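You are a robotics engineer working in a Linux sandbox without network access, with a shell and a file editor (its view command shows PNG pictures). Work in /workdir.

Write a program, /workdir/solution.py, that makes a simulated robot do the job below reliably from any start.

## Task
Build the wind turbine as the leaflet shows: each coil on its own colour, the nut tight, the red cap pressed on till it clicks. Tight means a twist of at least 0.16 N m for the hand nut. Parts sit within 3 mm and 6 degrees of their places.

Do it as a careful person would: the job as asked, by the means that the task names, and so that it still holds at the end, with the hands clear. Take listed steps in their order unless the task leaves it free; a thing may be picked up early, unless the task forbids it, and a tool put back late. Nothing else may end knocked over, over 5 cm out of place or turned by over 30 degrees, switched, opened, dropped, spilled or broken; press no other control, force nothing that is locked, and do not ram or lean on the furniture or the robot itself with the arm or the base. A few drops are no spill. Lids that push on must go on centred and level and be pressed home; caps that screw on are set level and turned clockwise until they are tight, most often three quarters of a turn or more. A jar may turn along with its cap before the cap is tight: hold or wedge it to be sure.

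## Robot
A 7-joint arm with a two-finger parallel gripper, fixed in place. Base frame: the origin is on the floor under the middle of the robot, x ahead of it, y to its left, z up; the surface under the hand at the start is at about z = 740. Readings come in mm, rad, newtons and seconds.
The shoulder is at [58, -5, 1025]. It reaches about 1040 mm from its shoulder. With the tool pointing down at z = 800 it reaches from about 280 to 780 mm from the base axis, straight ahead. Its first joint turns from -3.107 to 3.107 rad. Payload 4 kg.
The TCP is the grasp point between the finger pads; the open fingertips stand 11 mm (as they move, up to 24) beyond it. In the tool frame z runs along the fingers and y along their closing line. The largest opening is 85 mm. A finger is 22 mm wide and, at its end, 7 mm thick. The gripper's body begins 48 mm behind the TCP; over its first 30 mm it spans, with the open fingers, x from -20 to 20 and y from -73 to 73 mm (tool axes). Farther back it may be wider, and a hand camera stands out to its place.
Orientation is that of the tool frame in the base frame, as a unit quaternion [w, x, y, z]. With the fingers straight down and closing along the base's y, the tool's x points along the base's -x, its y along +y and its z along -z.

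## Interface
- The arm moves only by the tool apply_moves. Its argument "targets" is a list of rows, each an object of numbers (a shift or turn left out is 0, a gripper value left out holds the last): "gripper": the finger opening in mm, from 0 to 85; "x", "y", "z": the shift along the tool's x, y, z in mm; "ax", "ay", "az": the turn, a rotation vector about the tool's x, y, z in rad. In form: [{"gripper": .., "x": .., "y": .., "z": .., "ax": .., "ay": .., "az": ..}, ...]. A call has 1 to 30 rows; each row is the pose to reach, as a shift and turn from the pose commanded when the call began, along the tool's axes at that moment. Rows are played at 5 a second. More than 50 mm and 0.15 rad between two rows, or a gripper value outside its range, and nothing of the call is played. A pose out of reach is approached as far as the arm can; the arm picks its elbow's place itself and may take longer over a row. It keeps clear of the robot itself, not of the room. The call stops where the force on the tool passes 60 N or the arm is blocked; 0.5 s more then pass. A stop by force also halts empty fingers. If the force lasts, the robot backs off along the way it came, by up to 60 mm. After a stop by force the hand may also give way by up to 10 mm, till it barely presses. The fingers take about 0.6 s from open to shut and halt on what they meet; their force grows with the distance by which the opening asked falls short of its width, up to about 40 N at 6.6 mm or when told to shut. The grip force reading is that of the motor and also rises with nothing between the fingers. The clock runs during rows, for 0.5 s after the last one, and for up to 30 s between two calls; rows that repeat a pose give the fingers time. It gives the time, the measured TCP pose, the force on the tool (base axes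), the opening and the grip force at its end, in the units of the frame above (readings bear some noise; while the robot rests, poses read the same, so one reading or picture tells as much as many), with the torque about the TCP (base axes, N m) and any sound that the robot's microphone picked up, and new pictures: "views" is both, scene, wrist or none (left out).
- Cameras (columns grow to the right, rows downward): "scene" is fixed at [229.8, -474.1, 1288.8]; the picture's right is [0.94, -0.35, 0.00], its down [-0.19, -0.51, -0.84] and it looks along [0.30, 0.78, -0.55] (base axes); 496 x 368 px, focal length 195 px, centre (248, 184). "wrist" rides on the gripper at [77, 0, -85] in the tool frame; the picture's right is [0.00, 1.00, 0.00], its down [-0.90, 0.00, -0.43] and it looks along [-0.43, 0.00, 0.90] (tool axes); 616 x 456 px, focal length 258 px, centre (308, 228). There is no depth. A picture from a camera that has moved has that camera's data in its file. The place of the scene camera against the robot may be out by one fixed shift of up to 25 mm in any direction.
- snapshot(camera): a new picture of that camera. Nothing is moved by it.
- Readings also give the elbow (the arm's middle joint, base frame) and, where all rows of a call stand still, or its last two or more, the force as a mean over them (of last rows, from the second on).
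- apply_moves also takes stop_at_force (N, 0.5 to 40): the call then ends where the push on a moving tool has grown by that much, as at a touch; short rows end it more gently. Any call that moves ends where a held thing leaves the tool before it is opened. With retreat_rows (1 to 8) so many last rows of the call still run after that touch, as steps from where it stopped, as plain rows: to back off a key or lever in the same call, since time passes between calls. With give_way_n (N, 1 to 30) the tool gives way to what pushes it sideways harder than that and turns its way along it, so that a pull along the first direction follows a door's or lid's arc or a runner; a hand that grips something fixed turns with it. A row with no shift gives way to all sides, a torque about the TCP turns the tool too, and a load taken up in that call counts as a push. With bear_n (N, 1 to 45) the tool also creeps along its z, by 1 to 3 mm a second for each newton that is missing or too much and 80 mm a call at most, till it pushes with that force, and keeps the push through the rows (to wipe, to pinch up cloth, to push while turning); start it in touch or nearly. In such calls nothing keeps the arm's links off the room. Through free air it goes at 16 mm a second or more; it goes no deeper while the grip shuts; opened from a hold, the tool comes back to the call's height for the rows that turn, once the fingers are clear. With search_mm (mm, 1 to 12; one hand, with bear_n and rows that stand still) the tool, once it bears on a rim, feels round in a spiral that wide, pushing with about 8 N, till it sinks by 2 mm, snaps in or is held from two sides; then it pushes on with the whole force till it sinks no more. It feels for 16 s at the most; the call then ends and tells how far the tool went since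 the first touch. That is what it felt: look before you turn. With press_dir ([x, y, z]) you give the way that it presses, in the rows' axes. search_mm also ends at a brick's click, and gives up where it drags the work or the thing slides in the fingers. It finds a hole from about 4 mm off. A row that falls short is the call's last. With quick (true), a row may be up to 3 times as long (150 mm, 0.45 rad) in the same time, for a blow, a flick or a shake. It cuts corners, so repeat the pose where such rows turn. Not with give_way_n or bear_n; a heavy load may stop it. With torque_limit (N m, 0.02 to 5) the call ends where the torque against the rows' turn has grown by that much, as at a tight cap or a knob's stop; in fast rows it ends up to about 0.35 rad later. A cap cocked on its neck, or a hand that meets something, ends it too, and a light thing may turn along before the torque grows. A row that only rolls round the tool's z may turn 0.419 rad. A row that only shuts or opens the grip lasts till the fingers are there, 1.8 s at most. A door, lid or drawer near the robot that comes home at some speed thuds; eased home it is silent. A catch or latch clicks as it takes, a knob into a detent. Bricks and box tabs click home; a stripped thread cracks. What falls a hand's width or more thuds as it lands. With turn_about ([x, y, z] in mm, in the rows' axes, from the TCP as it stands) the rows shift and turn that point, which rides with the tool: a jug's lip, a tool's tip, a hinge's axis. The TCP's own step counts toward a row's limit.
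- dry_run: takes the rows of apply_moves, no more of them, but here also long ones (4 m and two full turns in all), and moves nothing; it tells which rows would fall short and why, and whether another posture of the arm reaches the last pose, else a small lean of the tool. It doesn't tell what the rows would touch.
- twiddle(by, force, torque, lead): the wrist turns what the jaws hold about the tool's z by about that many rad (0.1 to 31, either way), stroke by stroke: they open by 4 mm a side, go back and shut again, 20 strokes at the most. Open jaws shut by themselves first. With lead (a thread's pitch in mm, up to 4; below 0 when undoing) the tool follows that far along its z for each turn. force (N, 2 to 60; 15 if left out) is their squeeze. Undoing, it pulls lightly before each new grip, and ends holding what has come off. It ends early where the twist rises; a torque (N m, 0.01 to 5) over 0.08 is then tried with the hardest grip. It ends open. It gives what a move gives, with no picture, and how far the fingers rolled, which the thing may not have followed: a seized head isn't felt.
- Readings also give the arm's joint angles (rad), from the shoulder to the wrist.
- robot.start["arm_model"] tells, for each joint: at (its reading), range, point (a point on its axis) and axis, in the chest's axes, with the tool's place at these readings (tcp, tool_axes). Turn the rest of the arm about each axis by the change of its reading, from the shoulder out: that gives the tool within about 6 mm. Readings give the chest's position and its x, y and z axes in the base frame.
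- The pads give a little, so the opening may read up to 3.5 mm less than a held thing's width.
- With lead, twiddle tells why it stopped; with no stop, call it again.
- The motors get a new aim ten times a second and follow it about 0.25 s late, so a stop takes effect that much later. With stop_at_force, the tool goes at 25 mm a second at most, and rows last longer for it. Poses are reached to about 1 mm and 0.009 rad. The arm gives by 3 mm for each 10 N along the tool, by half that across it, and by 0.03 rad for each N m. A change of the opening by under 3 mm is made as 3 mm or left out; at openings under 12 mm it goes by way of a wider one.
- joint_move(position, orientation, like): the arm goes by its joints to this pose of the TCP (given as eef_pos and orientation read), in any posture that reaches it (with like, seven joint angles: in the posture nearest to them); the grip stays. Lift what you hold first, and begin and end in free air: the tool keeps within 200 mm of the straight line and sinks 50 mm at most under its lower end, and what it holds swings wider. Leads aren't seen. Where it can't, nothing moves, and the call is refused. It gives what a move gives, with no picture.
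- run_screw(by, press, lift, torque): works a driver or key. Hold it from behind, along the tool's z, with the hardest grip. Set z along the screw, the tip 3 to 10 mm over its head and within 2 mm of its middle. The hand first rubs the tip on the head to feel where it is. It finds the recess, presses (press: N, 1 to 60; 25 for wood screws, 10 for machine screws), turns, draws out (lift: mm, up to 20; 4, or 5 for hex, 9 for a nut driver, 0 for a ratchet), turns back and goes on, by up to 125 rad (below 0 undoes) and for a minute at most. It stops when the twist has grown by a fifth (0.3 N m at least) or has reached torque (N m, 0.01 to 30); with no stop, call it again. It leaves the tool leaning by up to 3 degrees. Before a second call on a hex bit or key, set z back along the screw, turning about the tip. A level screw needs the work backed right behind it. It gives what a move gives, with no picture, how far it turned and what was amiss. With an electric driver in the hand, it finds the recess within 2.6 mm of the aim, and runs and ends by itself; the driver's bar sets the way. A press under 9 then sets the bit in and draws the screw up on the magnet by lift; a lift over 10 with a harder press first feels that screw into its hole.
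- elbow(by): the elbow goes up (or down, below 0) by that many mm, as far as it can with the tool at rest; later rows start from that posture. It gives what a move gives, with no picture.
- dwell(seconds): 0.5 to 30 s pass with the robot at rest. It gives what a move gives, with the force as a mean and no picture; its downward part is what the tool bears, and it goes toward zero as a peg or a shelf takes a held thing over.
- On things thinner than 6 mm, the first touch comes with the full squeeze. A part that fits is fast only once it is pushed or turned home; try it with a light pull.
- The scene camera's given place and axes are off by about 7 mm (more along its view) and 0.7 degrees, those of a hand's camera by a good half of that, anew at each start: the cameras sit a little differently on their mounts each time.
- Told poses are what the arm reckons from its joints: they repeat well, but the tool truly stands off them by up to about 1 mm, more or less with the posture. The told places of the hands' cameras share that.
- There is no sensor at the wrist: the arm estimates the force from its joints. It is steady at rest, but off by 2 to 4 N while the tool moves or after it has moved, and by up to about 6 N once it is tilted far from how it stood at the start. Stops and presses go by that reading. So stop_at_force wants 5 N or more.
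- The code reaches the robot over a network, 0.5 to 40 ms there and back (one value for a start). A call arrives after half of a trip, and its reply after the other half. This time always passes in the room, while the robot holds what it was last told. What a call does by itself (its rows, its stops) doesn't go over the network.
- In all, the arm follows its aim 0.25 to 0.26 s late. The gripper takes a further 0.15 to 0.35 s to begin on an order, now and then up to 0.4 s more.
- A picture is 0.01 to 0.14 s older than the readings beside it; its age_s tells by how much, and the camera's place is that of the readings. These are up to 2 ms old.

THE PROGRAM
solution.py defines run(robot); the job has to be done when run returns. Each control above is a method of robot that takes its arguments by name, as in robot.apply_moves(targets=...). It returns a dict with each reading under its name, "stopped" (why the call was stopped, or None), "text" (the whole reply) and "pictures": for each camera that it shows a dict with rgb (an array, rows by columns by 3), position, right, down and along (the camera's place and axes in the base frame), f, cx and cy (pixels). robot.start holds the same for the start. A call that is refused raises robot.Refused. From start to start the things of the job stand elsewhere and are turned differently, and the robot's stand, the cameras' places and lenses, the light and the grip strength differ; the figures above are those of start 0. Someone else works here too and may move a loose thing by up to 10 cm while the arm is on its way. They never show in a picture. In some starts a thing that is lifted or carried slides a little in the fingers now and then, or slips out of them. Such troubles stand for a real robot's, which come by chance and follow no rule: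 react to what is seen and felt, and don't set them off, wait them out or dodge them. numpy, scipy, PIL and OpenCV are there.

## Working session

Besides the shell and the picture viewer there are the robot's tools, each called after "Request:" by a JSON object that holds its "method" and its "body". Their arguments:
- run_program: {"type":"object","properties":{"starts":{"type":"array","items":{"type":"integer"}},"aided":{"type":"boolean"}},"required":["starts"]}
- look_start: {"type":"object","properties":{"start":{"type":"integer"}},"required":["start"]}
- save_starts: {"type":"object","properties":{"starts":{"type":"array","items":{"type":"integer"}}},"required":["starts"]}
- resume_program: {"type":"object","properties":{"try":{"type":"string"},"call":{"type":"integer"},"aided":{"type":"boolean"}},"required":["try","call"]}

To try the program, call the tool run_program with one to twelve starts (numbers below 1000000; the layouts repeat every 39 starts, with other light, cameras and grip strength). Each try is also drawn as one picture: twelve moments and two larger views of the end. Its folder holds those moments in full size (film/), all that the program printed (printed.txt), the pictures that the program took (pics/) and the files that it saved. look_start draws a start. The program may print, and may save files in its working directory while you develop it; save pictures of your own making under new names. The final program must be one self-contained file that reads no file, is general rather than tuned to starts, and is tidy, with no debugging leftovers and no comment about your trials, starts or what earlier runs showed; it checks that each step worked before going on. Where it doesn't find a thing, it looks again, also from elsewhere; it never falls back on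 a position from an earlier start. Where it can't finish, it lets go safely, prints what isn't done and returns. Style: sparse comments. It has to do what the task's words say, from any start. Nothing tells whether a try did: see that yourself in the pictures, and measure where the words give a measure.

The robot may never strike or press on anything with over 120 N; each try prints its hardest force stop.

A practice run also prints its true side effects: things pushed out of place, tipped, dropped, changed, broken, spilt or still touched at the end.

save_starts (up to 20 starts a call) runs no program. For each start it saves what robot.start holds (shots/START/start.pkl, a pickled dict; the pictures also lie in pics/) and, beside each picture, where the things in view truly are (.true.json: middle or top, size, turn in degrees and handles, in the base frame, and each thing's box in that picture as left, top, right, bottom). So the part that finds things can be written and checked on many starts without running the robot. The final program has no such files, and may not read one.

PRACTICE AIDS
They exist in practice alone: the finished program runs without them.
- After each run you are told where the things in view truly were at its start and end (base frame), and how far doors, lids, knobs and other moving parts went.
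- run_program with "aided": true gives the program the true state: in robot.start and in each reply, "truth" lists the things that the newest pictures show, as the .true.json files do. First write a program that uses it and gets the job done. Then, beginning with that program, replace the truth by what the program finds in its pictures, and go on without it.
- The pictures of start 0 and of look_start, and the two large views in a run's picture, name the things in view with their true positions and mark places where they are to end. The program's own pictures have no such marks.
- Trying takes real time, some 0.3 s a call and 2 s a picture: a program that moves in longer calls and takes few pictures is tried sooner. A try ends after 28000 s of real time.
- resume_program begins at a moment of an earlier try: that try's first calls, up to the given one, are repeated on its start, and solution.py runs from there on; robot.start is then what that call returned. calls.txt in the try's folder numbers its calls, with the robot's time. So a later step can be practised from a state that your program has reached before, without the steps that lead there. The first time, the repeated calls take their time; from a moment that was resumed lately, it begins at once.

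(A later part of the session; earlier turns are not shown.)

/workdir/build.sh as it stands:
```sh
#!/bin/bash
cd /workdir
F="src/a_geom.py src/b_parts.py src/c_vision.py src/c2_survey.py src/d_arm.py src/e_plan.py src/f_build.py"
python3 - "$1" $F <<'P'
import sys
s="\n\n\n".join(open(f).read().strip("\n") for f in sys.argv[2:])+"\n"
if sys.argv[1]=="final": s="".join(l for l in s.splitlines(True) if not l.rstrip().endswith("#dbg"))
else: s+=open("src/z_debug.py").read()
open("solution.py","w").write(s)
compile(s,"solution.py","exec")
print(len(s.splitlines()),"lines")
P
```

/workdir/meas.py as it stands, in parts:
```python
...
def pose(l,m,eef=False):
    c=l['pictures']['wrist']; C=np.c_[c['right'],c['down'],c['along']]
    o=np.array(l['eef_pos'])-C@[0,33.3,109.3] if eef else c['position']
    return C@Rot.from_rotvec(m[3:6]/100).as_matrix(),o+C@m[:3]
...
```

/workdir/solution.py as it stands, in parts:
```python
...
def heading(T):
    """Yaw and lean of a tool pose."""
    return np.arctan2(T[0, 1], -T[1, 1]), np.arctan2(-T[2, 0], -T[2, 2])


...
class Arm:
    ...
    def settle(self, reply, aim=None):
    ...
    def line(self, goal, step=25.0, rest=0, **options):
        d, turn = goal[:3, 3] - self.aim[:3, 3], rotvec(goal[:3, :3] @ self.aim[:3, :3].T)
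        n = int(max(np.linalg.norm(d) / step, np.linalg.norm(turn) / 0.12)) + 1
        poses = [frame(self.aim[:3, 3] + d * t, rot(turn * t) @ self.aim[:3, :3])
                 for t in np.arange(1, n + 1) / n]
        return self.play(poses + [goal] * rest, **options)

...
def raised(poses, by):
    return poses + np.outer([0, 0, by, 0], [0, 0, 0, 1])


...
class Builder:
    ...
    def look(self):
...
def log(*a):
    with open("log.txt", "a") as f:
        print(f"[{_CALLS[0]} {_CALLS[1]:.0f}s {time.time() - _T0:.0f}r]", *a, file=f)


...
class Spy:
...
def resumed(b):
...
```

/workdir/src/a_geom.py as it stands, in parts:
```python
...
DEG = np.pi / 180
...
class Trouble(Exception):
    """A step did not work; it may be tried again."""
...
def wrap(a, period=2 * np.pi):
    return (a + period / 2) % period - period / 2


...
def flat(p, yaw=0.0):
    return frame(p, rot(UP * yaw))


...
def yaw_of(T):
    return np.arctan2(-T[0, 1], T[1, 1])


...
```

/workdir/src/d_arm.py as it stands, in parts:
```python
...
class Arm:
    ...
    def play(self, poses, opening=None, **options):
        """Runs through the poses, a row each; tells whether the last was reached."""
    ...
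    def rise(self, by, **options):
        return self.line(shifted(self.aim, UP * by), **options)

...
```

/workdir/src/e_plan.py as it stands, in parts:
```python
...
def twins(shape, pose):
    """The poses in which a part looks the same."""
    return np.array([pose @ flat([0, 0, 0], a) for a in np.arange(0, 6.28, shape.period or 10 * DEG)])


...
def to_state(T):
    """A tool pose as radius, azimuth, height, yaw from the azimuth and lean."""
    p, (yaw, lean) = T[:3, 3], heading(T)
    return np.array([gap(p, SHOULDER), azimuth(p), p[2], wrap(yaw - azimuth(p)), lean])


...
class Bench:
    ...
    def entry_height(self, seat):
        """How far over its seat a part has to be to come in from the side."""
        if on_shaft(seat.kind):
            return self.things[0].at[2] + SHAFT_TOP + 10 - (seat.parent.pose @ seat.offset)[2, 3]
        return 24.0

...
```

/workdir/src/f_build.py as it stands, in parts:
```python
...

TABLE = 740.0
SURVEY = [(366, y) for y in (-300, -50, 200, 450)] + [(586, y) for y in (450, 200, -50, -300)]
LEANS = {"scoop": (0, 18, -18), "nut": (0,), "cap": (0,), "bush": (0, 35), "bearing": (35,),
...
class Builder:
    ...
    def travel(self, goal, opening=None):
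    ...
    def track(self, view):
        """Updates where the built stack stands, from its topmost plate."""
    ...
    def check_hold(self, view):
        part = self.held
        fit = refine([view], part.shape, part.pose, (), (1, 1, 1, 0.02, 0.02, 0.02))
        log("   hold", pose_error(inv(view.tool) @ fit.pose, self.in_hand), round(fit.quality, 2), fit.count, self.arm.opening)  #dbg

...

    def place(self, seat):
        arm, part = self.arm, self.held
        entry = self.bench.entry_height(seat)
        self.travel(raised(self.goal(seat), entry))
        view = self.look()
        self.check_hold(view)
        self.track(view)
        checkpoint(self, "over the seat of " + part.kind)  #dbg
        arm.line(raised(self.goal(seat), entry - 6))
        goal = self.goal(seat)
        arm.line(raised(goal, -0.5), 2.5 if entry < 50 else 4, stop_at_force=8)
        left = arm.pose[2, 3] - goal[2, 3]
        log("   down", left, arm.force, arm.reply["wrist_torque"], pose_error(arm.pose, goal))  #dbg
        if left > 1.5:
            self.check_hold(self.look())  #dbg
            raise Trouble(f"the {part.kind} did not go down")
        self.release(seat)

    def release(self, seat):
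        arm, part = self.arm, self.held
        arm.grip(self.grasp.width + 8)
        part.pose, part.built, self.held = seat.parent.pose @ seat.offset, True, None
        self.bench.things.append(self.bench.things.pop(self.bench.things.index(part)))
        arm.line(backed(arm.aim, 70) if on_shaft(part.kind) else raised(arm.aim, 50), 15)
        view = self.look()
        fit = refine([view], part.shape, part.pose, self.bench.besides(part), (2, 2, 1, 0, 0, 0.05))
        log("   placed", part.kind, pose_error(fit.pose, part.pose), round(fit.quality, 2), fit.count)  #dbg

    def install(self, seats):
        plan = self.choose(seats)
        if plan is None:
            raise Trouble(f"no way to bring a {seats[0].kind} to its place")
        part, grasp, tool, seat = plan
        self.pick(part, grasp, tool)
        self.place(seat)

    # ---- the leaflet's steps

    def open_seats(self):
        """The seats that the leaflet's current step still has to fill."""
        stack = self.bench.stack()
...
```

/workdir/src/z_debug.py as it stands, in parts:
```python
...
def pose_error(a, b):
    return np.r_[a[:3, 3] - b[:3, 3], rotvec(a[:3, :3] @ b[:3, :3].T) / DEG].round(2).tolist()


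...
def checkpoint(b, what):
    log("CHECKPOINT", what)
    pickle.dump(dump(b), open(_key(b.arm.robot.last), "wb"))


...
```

View /workdir/v/a.png

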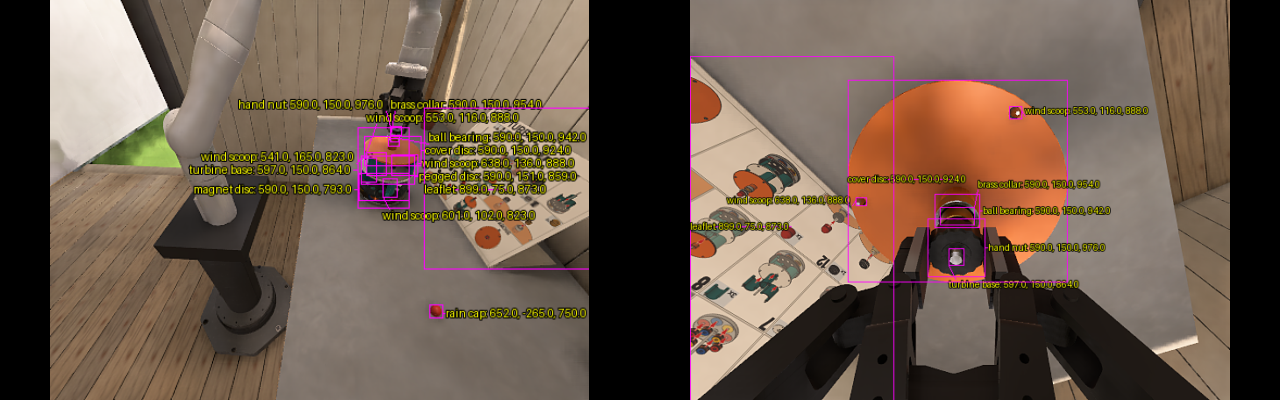

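```bash
cd /workdir && ./build.sh && cat >> solution.py <<'E'


def run(robot):
    robot=Spy(robot); b=Builder(robot); resumed(b); a=b.arm
    def tr(tag):
        v=b.look()
        T={t['name']:(t['centre'],t['yaw'],t['foot_top_z']) for t in a.reply['truth'] if t['name'] in('hand nut','turbine base','cover disc')} if isinstance(a.reply['truth'],list) else a.reply['truth']
        log(tag,a.pose[:3,3],np.round(heading(a.pose),2),a.force,a.reply['wrist_torque'],a.opening,T)
    a.line(raised(a.aim,-22),5); a.line(raised(a.aim,-12),2,stop_at_force=6); tr('down')
    b.held=None
    for k in range(2):
        r=robot.twiddle(by=6.28,lead=1.25,torque=0.22,force=20); a.settle(r); log(r['text'].replace('\n',' | ')[-420:]); tr('tw')
E
```

```text
1342 lines
```

Request:
{"method": "resume_program", "body": {"try": "013_start3", "call": 345, "aided": true}}

```text
start 3: the program ran to its end; ended at 780 s after 7 calls; force stops 0; side effects: none; picture: runs/014_start3/film.png
truly, at the start (base frame, mm): turbine base middle [597.0, 150.0, 864.0], turned -90.0 degrees; red coil middle [365.0, 389.0, 748.0], turned 159.0 degrees; yellow coil middle [381.0, 308.0, 748.0], turned -52.0 degrees; blue coil middle [461.0, 226.0, 748.0], turned -79.0 degrees; red coil middle [431.0, 406.0, 748.0], turned -162.0 degrees; yellow coil middle [441.0, 105.0, 748.0], turned 20.0 degrees; blue coil middle [459.0, 302.0, 748.0], turned -79.0 degrees; ball bearing middle [348.0, 118.0, 746.0], turned 131.0 degrees; magnet disc middle [605.0, 360.0, 753.0], turned -73.0 degrees; wind scoop middle [375.0, 10.0, 775.0], turned -43.0 degrees; wind scoop middle [390.0, -92.0, 775.0], turned -78.0 degrees; wind scoop middle [437.0, -227.0, 775.0], turned 171.0 degrees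; wind scoop middle [455.0, 24.0, 775.0], turned -105.0 degrees; wind scoop middle [459.0, -130.0, 775.0], turned -92.0 degrees; wind scoop middle [547.0, -262.0, 775.0], turned -162.0 degrees; pegged disc middle [609.0, -93.0, 751.0], turned -34.0 degrees
truly, at the end (base frame, mm): turbine base middle [597.0, 150.0, 864.0], turned -90.0 degrees; magnet disc middle [590.0, 150.0, 793.0], turned -120.0 degrees; wind scoop middle [553.0, 116.0, 888.0], turned -150.0 degrees; wind scoop middle [638.0, 136.0, 888.0], turned -30.0 degrees; wind scoop middle [601.0, 102.0, 823.0], turned -90.0 degrees; wind scoop middle [541.0, 165.0, 823.0], turned 150.0 degrees; pegged disc middle [589.0, 151.0, 859.0], turned 150.0 degrees; cover disc middle [590.0, 150.0, 924.0], turned 30.0 degrees; ball bearing middle [590.0, 150.0, 942.0], turned 139.0 degrees; brass collar middle [590.0, 150.0, 954.0], turned -75.0 degrees; hand nut middle [590.0, 150.0, 973.0], turned 65.0 degrees; rain cap middle [652.0, -265.0, 750.0], turned 101.0 degrees; leaflet middle [899.0, 75.0, 873.0], turned -83.0 degrees
```

```bash
cd /workdir && R=$(ls -d runs/* | tail -1); grep -v ' pic ' $R/log.txt | cut -c1-600; wc -l runs/013_start3/calls.txt; head -3 runs/013_start3/calls.txt
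```

```text
[345 0s 883r] resumed from /workdir/states/709.6_589_149_1024.pkl 709.6 [588.8, 149.2, 1023.8]
[347 713s 932r] SHORT stopped in row 5: the force on the tool changed by as much as was asked; the commanded pose now lies on the row's line, as far along as the tool got 0.0, -0.0001], [0.0, 1.0, 0.0], [0.0001, 0.0, 1.0]] | stopped in row 5: the force on the tool changed by as much as was asked; the commanded pose now lies on the row's line, as far along as the tool got
[348 714s 943r] down [590.74 149.33 994.24] [-2.09  0.  ] [3.8 1.2 1.6] [-0.13, 0.03, 0.11] 31.1 {'turbine base': ([597.0, 150.0, 864.0], -90.0, [740.0, 987.0]), 'cover disc': ([590.0, 150.0, 924.0], 30.0, [913.0, 936.0]), 'hand nut': ([590.0, 150.0, 976.0], 64.0, [969.0, 983.0])}
[349 746s 1277r] ientation: [0.002, -0.502, 0.865, 0.004] | ft_force: [-0.4, -1.9, -0.4] | mean force: [-0.19, -1.88, -0.26] | wrist_torque: [0.36, -0.07, 0.01] | grip_width: 45.6 | grip_force: 0.1 | joint angles: [0.539, 0.644, 0.527, 1.18, -0.321, 1.395, -2.136] | elbow: [281.8, 125.8, 1359.0] | chest position: [0.1, -0.2, 1025.0] | chest axes: [[1.0, 0.0, 0.0], [0.0, 1.0, 0.0], [0.0, 0.0, 1.0]] | fingers rolled: 6.283 | strokes: 3
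[350 747s 1278r] tw [591.06 149.53 993.02] [-2.09  0.01] [-0.3 -2.1 -0.4] [0.38, -0.05, 0.02] 45.6 {'turbine base': ([597.0, 150.0, 864.0], -90.0, [740.0, 987.0]), 'cover disc': ([590.0, 150.0, 924.0], 30.0, [913.0, 936.0]), 'hand nut': ([590.0, 150.0, 975.0], 64.0, [968.0, 982.0])}
[351 779s 1616r] orientation: [0.004, -0.503, 0.864, 0.002] | ft_force: [-1.0, 0.1, 1.2] | mean force: [-1.13, 0.17, 1.21] | wrist_torque: [0.01, -0.21, -0.02] | grip_width: 45.9 | grip_force: 0.1 | joint angles: [0.527, 0.635, 0.496, 1.189, -0.298, 1.381, -2.147] | elbow: [281.2, 120.9, 1362.1] | chest position: [0.1, -0.2, 1025.0] | chest axes: [[1.0, 0.0, 0.0], [0.0, 1.0, 0.0], [0.0, 0.0, 1.0]] | fingers rolled: 6.283 | strokes: 3
[352 780s 1618r] tw [590.71 149.31 992.27] [-2.09  0.01] [-1.2  0.1  1.2] [0.03, -0.25, -0.03] 45.9 {'turbine base': ([597.0, 150.0, 864.0], -90.0, [740.0, 987.0]), 'cover disc': ([590.0, 150.0, 924.0], 30.0, [913.0, 936.0]), 'hand nut': ([590.0, 150.0, 973.0], 65.0, [966.0, 980.0])}
348 runs/013_start3/calls.txt
1 0.8 s apply_moves
2 1.7 s apply_moves
3 8.0 s joint_move
```

```bash
cd /workdir
python3 - <<'E'
p='src/f_build.py'; s=open(p).read()
a=s.index("    def place(self, seat):"); b=s.index("    def release(")
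s=s[:a]+'''    def place(self, seat):
        arm, part = self.arm, self.held
        entry = self.bench.entry_height(seat)
        self.travel(raised(self.goal(seat), entry))
        view = self.look()
        self.check_hold(view)
        self.track(view)
        checkpoint(self, "over the seat of " + part.kind)  #dbg
        arm.line(raised(self.goal(seat), entry - 6))
        goal = self.goal(seat)
        arm.line(raised(goal, -0.5), 2.5 if entry < 50 else 4, stop_at_force=8)
        left = arm.pose[2, 3] - goal[2, 3]
        log("   down", left, arm.force, arm.reply["wrist_torque"], pose_error(arm.pose, goal))  #dbg
        if part.kind == "nut":
            self.screw(left)
        elif part.kind == "cap":
            self.press()
        elif left > 1.5:
            self.check_hold(self.look())  #dbg
            raise Trouble(f"the {part.kind} did not go down")
        self.release(seat)

    def roll(self, by, opening, sink, **options):
        """Sets the grip, then turns the hand clockwise about the shaft; tells how far it turned."""
        arm = self.arm
        start, before = raised(arm.aim, -sink), to_state(arm.aim)[3]
        n = int(abs(by) / 0.41) + 1
        turns = [start @ flat([0, 0, 0], by * k / n) for k in range(n + 1)]
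        done = arm.play([arm.aim] + turns[not sink:], opening, **options)
        log("   roll", round(by, 2), done, round(before - to_state(arm.pose)[3], 2), arm.pose[:3, 3], arm.force, arm.reply["wrist_torque"], arm.opening, np.round(arm.reply["joint angles"], 1))  #dbg
        return before - to_state(arm.pose)[3], done

    def screw(self, left):
        arm, turned, width = self.arm, 0.0, self.grasp.width
        for _ in range(12):
            by = to_state(arm.aim)[3] + SWING
            angle, done = self.roll(by, width - 8, PITCH * by / (2 * np.pi), torque_limit=0.3)
            turned += angle
            log("   turned", turned / 2 / np.pi)  #dbg
            if not done:
                break
            self.roll(-2 * SWING, width + 9, 0)
        self.look()  #dbg
        log([(t["name"], t["centre"], t["yaw"]) for t in arm.reply["truth"] if t["name"] in ("hand nut", "turbine base", "cover disc")])  #dbg
        checkpoint(self, "run down")  #dbg
        arm.settle(arm.robot.twiddle(by=3, lead=PITCH, torque=0.25, force=20))
        log(arm.reply["text"][-300:], {k: v for k, v in arm.reply.items() if k not in ("text", "truth", "pictures")})  #dbg
        self.look()  #dbg
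        log([(t["name"], t["centre"], t["yaw"]) for t in arm.reply["truth"] if t["name"] in ("hand nut", "turbine base", "cover disc")])  #dbg

    def press(self):
        arm = self.arm
        for force in (15, 28, 42):
            arm.play([arm.aim] * 5, bear_n=force)
            arm.aim = arm.pose.copy()
            log("   press", force, arm.pose[:3, 3], arm.force, arm.reply["text"][-250:].replace("\\n", " | "), list(arm.reply))  #dbg
            if "click" in arm.reply["text"]:
                break
        arm.rise(np.linalg.norm(arm.force) * 0.3)

'''+s[b:]
s=s.replace('''    def install(self, seats):
        plan''','''    def install(self, seats):
        if self.held:  #dbg
            seat = seats[0]  #dbg
            o = min(twins(self.held.shape, seat.offset), key=lambda o: abs(wrap(yaw_of(seat.parent.pose @ o) - yaw_of(self.held.pose))))  #dbg
            return self.place(seat._replace(offset=o))  #dbg
        plan''')
s=s.replace("TABLE = 740.0\n","TABLE, PITCH, SWING = 740.0, 1.25, 155 * DEG\n")
open(p,'w').write(s)
E
./build.sh
```

```text
1388 lines
```

Request:
{"method": "resume_program", "body": {"try": "013_start3", "call": 345, "aided": true}}

```text
start 3: the program ran to its end; ended at 852 s after 45 calls; force stops 0; side effects: none; picture: runs/015_start3/film.png
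truly, at the start (base frame, mm): turbine base middle [597.0, 150.0, 864.0], turned -90.0 degrees; red coil middle [365.0, 389.0, 748.0], turned 159.0 degrees; yellow coil middle [381.0, 308.0, 748.0], turned -52.0 degrees; blue coil middle [461.0, 226.0, 748.0], turned -79.0 degrees; red coil middle [431.0, 406.0, 748.0], turned -162.0 degrees; yellow coil middle [441.0, 105.0, 748.0], turned 20.0 degrees; blue coil middle [459.0, 302.0, 748.0], turned -79.0 degrees; ball bearing middle [348.0, 118.0, 746.0], turned 131.0 degrees; magnet disc middle [605.0, 360.0, 753.0], turned -73.0 degrees; wind scoop middle [375.0, 10.0, 775.0], turned -43.0 degrees; wind scoop middle [390.0, -92.0, 775.0], turned -78.0 degrees; wind scoop middle [437.0, -227.0, 775.0], turned 171.0 degrees; wind scoop middle [455.0, 24.0, 775.0], turned -105.0 degrees; wind scoop middle [459.0, -130.0, 775.0], turned -92.0 degrees; wind scoop middle [547.0, -262.0, 775.0], turned -162.0 degrees; pegged disc middle [609.0, -93.0, 751.0], turned -34.0 degrees
truly, at the end (base frame, mm): turbine base middle [597.0, 150.0, 864.0], turned -90.0 degrees; magnet disc middle [589.0, 150.0, 793.0], turned -120.0 degrees; wind scoop middle [553.0, 117.0, 888.0], turned -150.0 degrees; wind scoop middle [638.0, 136.0, 888.0], turned -30.0 degrees; wind scoop middle [578.0, 199.0, 888.0], turned 91.0 degrees; wind scoop middle [601.0, 102.0, 823.0], turned -90.0 degrees; wind scoop middle [541.0, 165.0, 823.0], turned 150.0 degrees; pegged disc middle [589.0, 151.0, 859.0], turned 150.0 degrees; cover disc middle [590.0, 150.0, 924.0], turned 30.0 degrees; ball bearing middle [590.0, 150.0, 942.0], turned 139.0 degrees; hand nut middle [590.0, 150.0, 968.0], turned 67.0 degrees; rain cap middle [590.0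, 150.0, 988.0], turned 25.0 degrees; leaflet middle [899.0, 75.0, 873.0], turned -83.0 degrees
```

```bash
cd /workdir && R=$(ls -d runs/* | tail -1); grep -v ' pic ' $R/log.txt | cut -c1-700
```

```text
[345 0s 0r] resumed from /workdir/states/709.6_589_149_1024.pkl 709.6 [588.8, 149.2, 1023.8]
[345 0s 0r] CHECKPOINT before nut
[345 0s 0r] travel 1 rows to [ 551.4    15.75 1023.2  -135.48   -0.  ]
[347 711s 4r]    hold [-0.78, 0.16, 0.05, 0.0, 0.29, -0.0] 0.5 34 31.1
[347 711s 4r]    track cover disc [-0.29, -0.21, -0.15, 0.0, 0.0, 0.02] 1.0 73
[347 711s 4r] CHECKPOINT over the seat of nut
[349 715s 32r] SHORT stopped in row 13: the force on the tool changed by as much as was asked; the commanded pose now lies on the row's line, as far along as the tool got [1.0, 0.0, 0.0], [0.0, 1.0, 0.0], [0.0, 0.0, 1.0]] | stopped in row 13: the force on the tool changed by as much as was asked; the commanded pose now lies on the row's line, as far along as the tool got
[349 715s 32r]    down 8.2679974389589 [ 1.  -0.9  1.9] [-0.03, 0.01, -0.02] [0.23, -0.16, 8.27, 0.01, -0.06, -0.03]
[350 716s 49r]    roll 0.34 True 0.33 [590.62 149.33 994.22] [ 3.3 -0.1  1. ] [0.34, -0.04, 0.11] 31.1 [ 0.7  0.7  0.9  1.2 -0.6  1.5 -2.3]
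[350 716s 49r]    turned 0.05318084993719017
[351 722s 61r]    roll -5.41 True -5.42 [590.22 149.43 994.02] [-0.8 -2.1 -0.1] [0.36, -0.13, -0.04] 40.0 [-0.2  0.9 -1.2  1.1  0.8  1.6  2.2]
[352 728s 152r]    roll 5.41 True 5.41 [590.42 149.13 992.62] [ 3.6 -0.6  1.4] [0.08, -0.03, -0.02] 31.1 [ 0.8  0.8  1.1  1.2 -0.7  1.5 -2.2]
[352 728s 152r]    turned 0.9145217404914766
[353 734s 166r]    roll -5.41 True -5.42 [589.42 149.23 993.12] [-0.8 -0.8  0.8] [0.04, -0.08, 0.19] 39.5 [-0.2  0.9 -1.2  1.2  0.8  1.6  2.2]
[354 740s 264r]    roll 5.41 True 5.42 [590.32 149.03 991.22] [-0.4 -4.4 -0.3] [0.24, 0.08, -0.02] 30.5 [ 0.8  0.8  1.1  1.2 -0.7  1.5 -2.2]
[354 740s 264r]    turned 1.7774032678940699
[355 746s 278r]    roll -5.41 True -5.42 [590.32 148.63 992.62] [-0.4 -0.1  1. ] [0.14, -0.24, -0.08] 40.0 [-0.2  0.9 -1.2  1.1  0.8  1.6  2.2]
[356 755s 405r]    roll 5.41 True 5.42 [590.32 149.03 990.72] [ 1.8 -3.3  0.4] [0.3, 0.09, 0.05] 31.1 [ 0.8  0.9  1.3  1.2 -0.9  1.6 -2.1]
[356 755s 405r]    turned 2.6393150782230337
[357 760s 421r]    roll -5.41 True -5.41 [590.42 149.53 990.52] [ 0.2 -1.7  1.5] [0.36, 0.03, -0.1] 40.0 [-0.2  0.8 -1.1  1.2  0.7  1.5  2.2]
[358 766s 543r]    roll 5.41 True 5.42 [590.02 148.83 989.02] [ 1.  -3.8 -0.5] [0.14, 0.18, 0.11] 30.8 [ 0.8  0.8  1.1  1.2 -0.7  1.5 -2.2]
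[358 766s 543r]    turned 3.501514163359115
[359 772s 559r]    roll -5.41 True -5.42 [590.12 148.93 989.52] [-0.1  1.  -0.9] [-0.11, -0.14, -0.01] 40.9 [-0.2  0.9 -1.2  1.2  0.8  1.5  2.2]
[360 778s 675r]    roll 5.41 True 5.41 [590.52 149.13 987.82] [ 2.7 -2.4  1. ] [0.2, -0.12, -0.07] 30.5 [ 0.8  0.8  1.2  1.2 -0.8  1.6 -2.2]
[360 778s 675r]    turned 4.362569601540639
[361 784s 698r]    roll -5.41 True -5.41 [590.02 149.03 988.42] [ 1.2 -0.4 -2.4] [0.13, 0.25, 0.01] 40.0 [-0.2  0.9 -1.3  1.2  0.9  1.6  2.1]
[362 790s 802r]    roll 5.41 True 5.42 [590.52 149.13 986.92] [ 3.  -1.1 -0.3] [0.15, -0.01, 0.2] 31.1 [ 0.8  0.8  1.2  1.2 -0.8  1.6 -2.2]
[362 790s 802r]    turned 5.225037178797532
[363 796s 824r]    roll -5.41 True -5.42 [589.72 149.43 987.82] [-0.8  0.6  1.2] [-0.06, -0.21, -0.01] 40.0 [-0.2  0.9 -1.2  1.2  0.8  1.5  2.2]
[364 802s 935r] SHORT stopped in row 16: the torque grew by the amount asked; the commanded pose is now the measured one on: [0.1, -0.1, 1025.0] | chest axes: [[1.0, 0.0, -0.0001], [0.0, 1.0, -0.0001], [0.0001, 0.0001, 1.0]] | stopped in row 16: the torque grew by the amount asked; the commanded pose is now the measured one
[364 802s 935r]    roll 5.41 False 4.9 [590.82 150.23 985.82] [2.5 0.3 0.3] [0.18, -0.05, -0.35] 31.1 [ 0.7  0.7  0.8  1.2 -0.5  1.4 -1.8]
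[364 802s 935r]    turned 6.005548449798117
[365 803s 950r] [('turbine base', [597.0, 150.0, 864.0], -90.0), ('cover disc', [590.0, 150.0, 924.0], 30.0), ('hand nut', [590.0, 150.0, 968.0], 71.0)]
[365 803s 950r] CHECKPOINT run down
[366 815s 1060r] SHORT the twist at the wrist rose to the torque asked for 340.0] | chest position: [0.1, -0.2, 1025.0] | chest axes: [[1.0, 0.0, 0.0], [0.0, 1.0, 0.0], [0.0, 0.0, 1.0]] | fingers rolled: 0.017 | strokes: 2 | stopped: the twist at the wrist rose to the torque asked for
[366 815s 1060r] _force: 0.1
joint angles: [0.691, 0.71, 0.843, 1.206, -0.517, 1.433, -1.887]
elbow: [278.9, 172.0, 1340.0]
chest position: [0.1, -0.2, 1025.0]
chest axes: [[1.0, 0.0, 0.0], [0.0, 1.0, 0.0], [0.0, 0.0, 1.0]]
fingers rolled: 0.017
strokes: 2
stopped: the twist at the wrist rose to the torque asked for {'stopped': 'the twist at the wrist rose to the torque asked for', 'clock': 814.7, 'eef_pos': [590.2, 150.2, 985.6], 'orientation': [0.001, -0.55, 0.835, 0.0], 'ft_force': [0.1, -2.6, 0.6], 'mean force': [-0.21, -2.1, 0.36], 'wrist_torque': [0.36, -0.04, -0.22], 'grip_width': 45.9, 'grip_force': 0.1, 'joint angles': [0.691, 0.71, 0.843, 1.206, -0.517, 1.433, -1.887], 'elbow': [278.9, 172.0, 1340.0], 'chest position': [0.1, -0.2, 1025.0], 'chest axes': [[1.0, 0.0, 0.0], [0.0, 1.0, 0.0], [0.0, 0.0, 1.0]], 'fingers rolled': 0.017, 'strokes': 2}
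[367 815s 1062r] [('turbine base', [597.0, 150.0, 864.0], -90.0), ('cover disc', [590.0, 150.0, 924.0], 30.0), ('hand nut', [590.0, 150.0, 968.0], 67.0)]
[370 819s 1068r]    placed nut [0.05, -0.02, 0.35, 0.0, 0.0, 0.0] 0.72 57
[370 819s 1068r] CHECKPOINT before cap
[370 819s 1068r] choose cap 4.7 1 options
[370 819s 1068r] elbow [ 0.66  0.67  0.85  1.02 -0.49  1.62 -1.94] [274.9, 156.0, 1351.0]
[371 821s 1070r]   -> [ 0.52  0.62  0.53  1.02 -0.3   1.57 -2.06] [276.0, 117.9, 1366.1] [-0.17 -0.61  0.45]
[371 821s 1070r] travel 16 rows to [649.2  -24.1  849.21  24.1   -0.  ]
[373 826s 1075r]    sight cap [-0.7, -0.64, 0.0, 0.0, 0.0, 0.0] 0.97 40
[375 828s 1078r]    sight cap [0.11, 0.03, 0.0, 0.0, 0.0, 0.0] 0.92 83
[377 832s 1083r]    grip 21.6 39.8 [ 0.2 -1.5  1.2]
[378 833s 1085r]    taken [-0.15, 0.1, -0.0, -0.0, 0.0, -0.0] 0.4 19
[379 834s 1088r] travel 16 rows to [ 551.06   15.74 1023.66  -95.44   -0.  ]
[381 839s 1097r]    hold [-0.01, 0.22, 0.39, 0.02, -0.12, -0.0] 0.68 19 21.6
[381 839s 1098r]    track cover disc [-0.08, 0.09, 0.06, 0.0, 0.0, 0.0] 1.0 70
[381 839s 1098r] CHECKPOINT over the seat of cap
[383 842s 1116r]    down 2.2796469217593085 [-1.4 -0.5  5. ] [0.06, -0.15, 0.06] [0.38, -0.11, 2.28, 0.17, -0.0, -0.08]
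[384 843s 1136r]    press 15 [ 590.19  149.47 1003.5 ] [-3.9 -1.4 14.6] .365, 1.155, -0.215, 1.401, -1.515] | elbow: [283.0, 104.1, 1366.0] | joints allow a turn about the tool's z of: [1.92, -5.236] | chest position: [-0.2, -0.3, 1025.0] | chest axes: [[1.0, 0.0, 0.0004], [0.0, 1.0, 0.0001], [-0.0004, -0.0001, 1.0]] | heard: snap ['stopped', 'text', 'clock', 'eef_pos', 'orientation', 'ft_force', 'mean force', 'wrist_torque', 'grip_width', 'grip_force', 'joint angles', 'elbow', "joints allow a turn about the tool's z of", 'chest position', 'chest axes', 'heard', 'truth', 'pictures']
[385 845s 1159r]    press 28 [ 590.19  149.47 1003.5 ] [-8.2 -3.2 27.8] 463, 0.614, 0.367, 1.162, -0.215, 1.393, -1.517] | elbow: [281.9, 104.0, 1367.0] | joints allow a turn about the tool's z of: [1.92, -5.236] | chest position: [-0.8, 0.0, 1024.8] | chest axes: [[1.0, 0.0, 0.0008], [0.0, 1.0, 0.0002], [-0.0008, -0.0002, 1.0]] ['stopped', 'text', 'clock', 'eef_pos', 'orientation', 'ft_force', 'mean force', 'wrist_torque', 'grip_width', 'grip_force', 'joint angles', 'elbow', "joints allow a turn about the tool's z of", 'chest position', 'chest axes', 'truth', 'pictures']
[386 846s 1186r]    press 42 [ 590.19  149.47 1000.  ] [-9.6 -5.1 41.8] 61, 0.618, 0.365, 1.168, -0.216, 1.384, -1.515] | elbow: [282.9, 103.9, 1366.0] | joints allow a turn about the tool's z of: [1.92, -5.236] | chest position: [-1.1, -0.1, 1024.8] | chest axes: [[1.0, 0.0, 0.0011], [0.0, 1.0, 0.0003], [-0.0011, -0.0003, 1.0]] ['stopped', 'text', 'clock', 'eef_pos', 'orientation', 'ft_force', 'mean force', 'wrist_torque', 'grip_width', 'grip_force', 'joint angles', 'elbow', "joints allow a turn about the tool's z of", 'chest position', 'chest axes', 'truth', 'pictures']
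[390 852s 1225r]    placed cap [-0.18, -0.59, -0.08, 0.0, 0.0, -0.0] 0.68 41
```

```bash
cd /workdir; cat build.sh; cat lg.sh; wc -l src/*.py; ls; ls runs
```

```text
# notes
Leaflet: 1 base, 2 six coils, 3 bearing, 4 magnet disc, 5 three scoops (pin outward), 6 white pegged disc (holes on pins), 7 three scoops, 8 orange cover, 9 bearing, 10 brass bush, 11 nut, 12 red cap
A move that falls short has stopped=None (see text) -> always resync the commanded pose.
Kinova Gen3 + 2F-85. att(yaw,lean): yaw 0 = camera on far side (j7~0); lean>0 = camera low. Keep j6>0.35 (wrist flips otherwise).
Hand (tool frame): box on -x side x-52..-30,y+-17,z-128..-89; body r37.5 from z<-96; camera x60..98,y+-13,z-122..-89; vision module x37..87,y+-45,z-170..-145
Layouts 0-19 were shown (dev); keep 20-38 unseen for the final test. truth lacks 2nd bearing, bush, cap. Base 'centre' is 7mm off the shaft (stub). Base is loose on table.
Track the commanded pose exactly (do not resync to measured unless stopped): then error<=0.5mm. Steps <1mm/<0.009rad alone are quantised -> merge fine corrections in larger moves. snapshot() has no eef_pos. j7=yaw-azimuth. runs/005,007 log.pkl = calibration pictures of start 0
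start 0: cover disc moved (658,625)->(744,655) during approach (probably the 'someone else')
Wrist cam: pinhole, f right, centre = told-0.5px; mount error ~5mm/0.6deg per start (fit 6 dof on base patches, meas.py). Base top z=758, patches r23 at radius 56.
Told camera position = eef_pos + const bias(0.5mm, base frame) + 0.15 noise -> take tool pose from the camera data.
DIMS (above table): base r85 top18, collar r12 top28, coil pegs r4 top32, shaft r5 to 221, M8 to 247, black stub 14 long on a yellow patch's side. coil r18 h16 hole5.3; bearing r15 h12 rings 12.2/8.3/5.4; magnet disc r85 t8 hub r13 h26 bore5.35, pegs r3 h10 at radius 22 & 76 (yaw+120k), magnets r7.5 at 56 (15deg off); white t5 hub h23, holes r3.75 at 76 (yaw+120k), pegs at +60; cover same w/o pegs; scoop posts r6.5 chord54 h60 pin to 70, x=inner->pin, apex at +y; bush r11 h12; nut r15.6 h14 hole4.2; cap r11 h22 dome.
Stack: bearing 28, magnet 40, scoops 48, white 108, scoops 113, cover 173, bearing 196, bush 208, nut ~220. Leaflet rotor yaw: lower pegs at stub direction-90+120k (keep it so).
Plan: leaned (35deg, camera low) grasps guide parts down the shaft; move base closer if >~630 from shoulder; src/*.py concatenated by build.sh into solution.py
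#!/bin/bash
cd /workdir
F="src/a_geom.py src/b_parts.py src/c_vision.py src/c2_survey.py src/d_arm.py src/e_plan.py src/f_build.py"
python3 - "$1" $F <<'P'
import sys
s="\n\n\n".join(open(f).read().strip("\n") for f in sys.argv[2:])+"\n"
if sys.argv[1]=="final": s="".join(l for l in s.splitlines(True) if not l.rstrip().endswith("#dbg"))
else: s+=open("src/z_debug.py").read()
open("solution.py","w").write(s)
compile(s,"solution.py","exec")
print(len(s.splitlines()),"lines")
P
#!/bin/bash
R=${1:-$(ls -d /workdir/runs/* | tail -1)}; echo $R; grep -vE ' pic |^chest|  ->| elbow |CHECKPOINT over' $R/log.txt | cut -c1-170
  158 src/a_geom.py
  192 src/b_parts.py
  175 src/c2_survey.py
  170 src/c_vision.py
   84 src/d_arm.py
  202 src/e_plan.py
  308 src/f_build.py
   95 src/z_debug.py
 1384 total
base0.py
base1.py
build.sh
lg.sh
lib.py
m0.npy
meas.py
meas2.py
pics
runs
shots
solution.py
src
start0
states
t0.py
t1.py
v
002_start3
003_start0
004_start0
005_start0
006_start0
007_start0
008_start1
008_start13
008_start2
008_start4
008_start6
008_start8
009_start3
010_start3
011_start3
012_start3
013_start3
014_start3
015_start3
```

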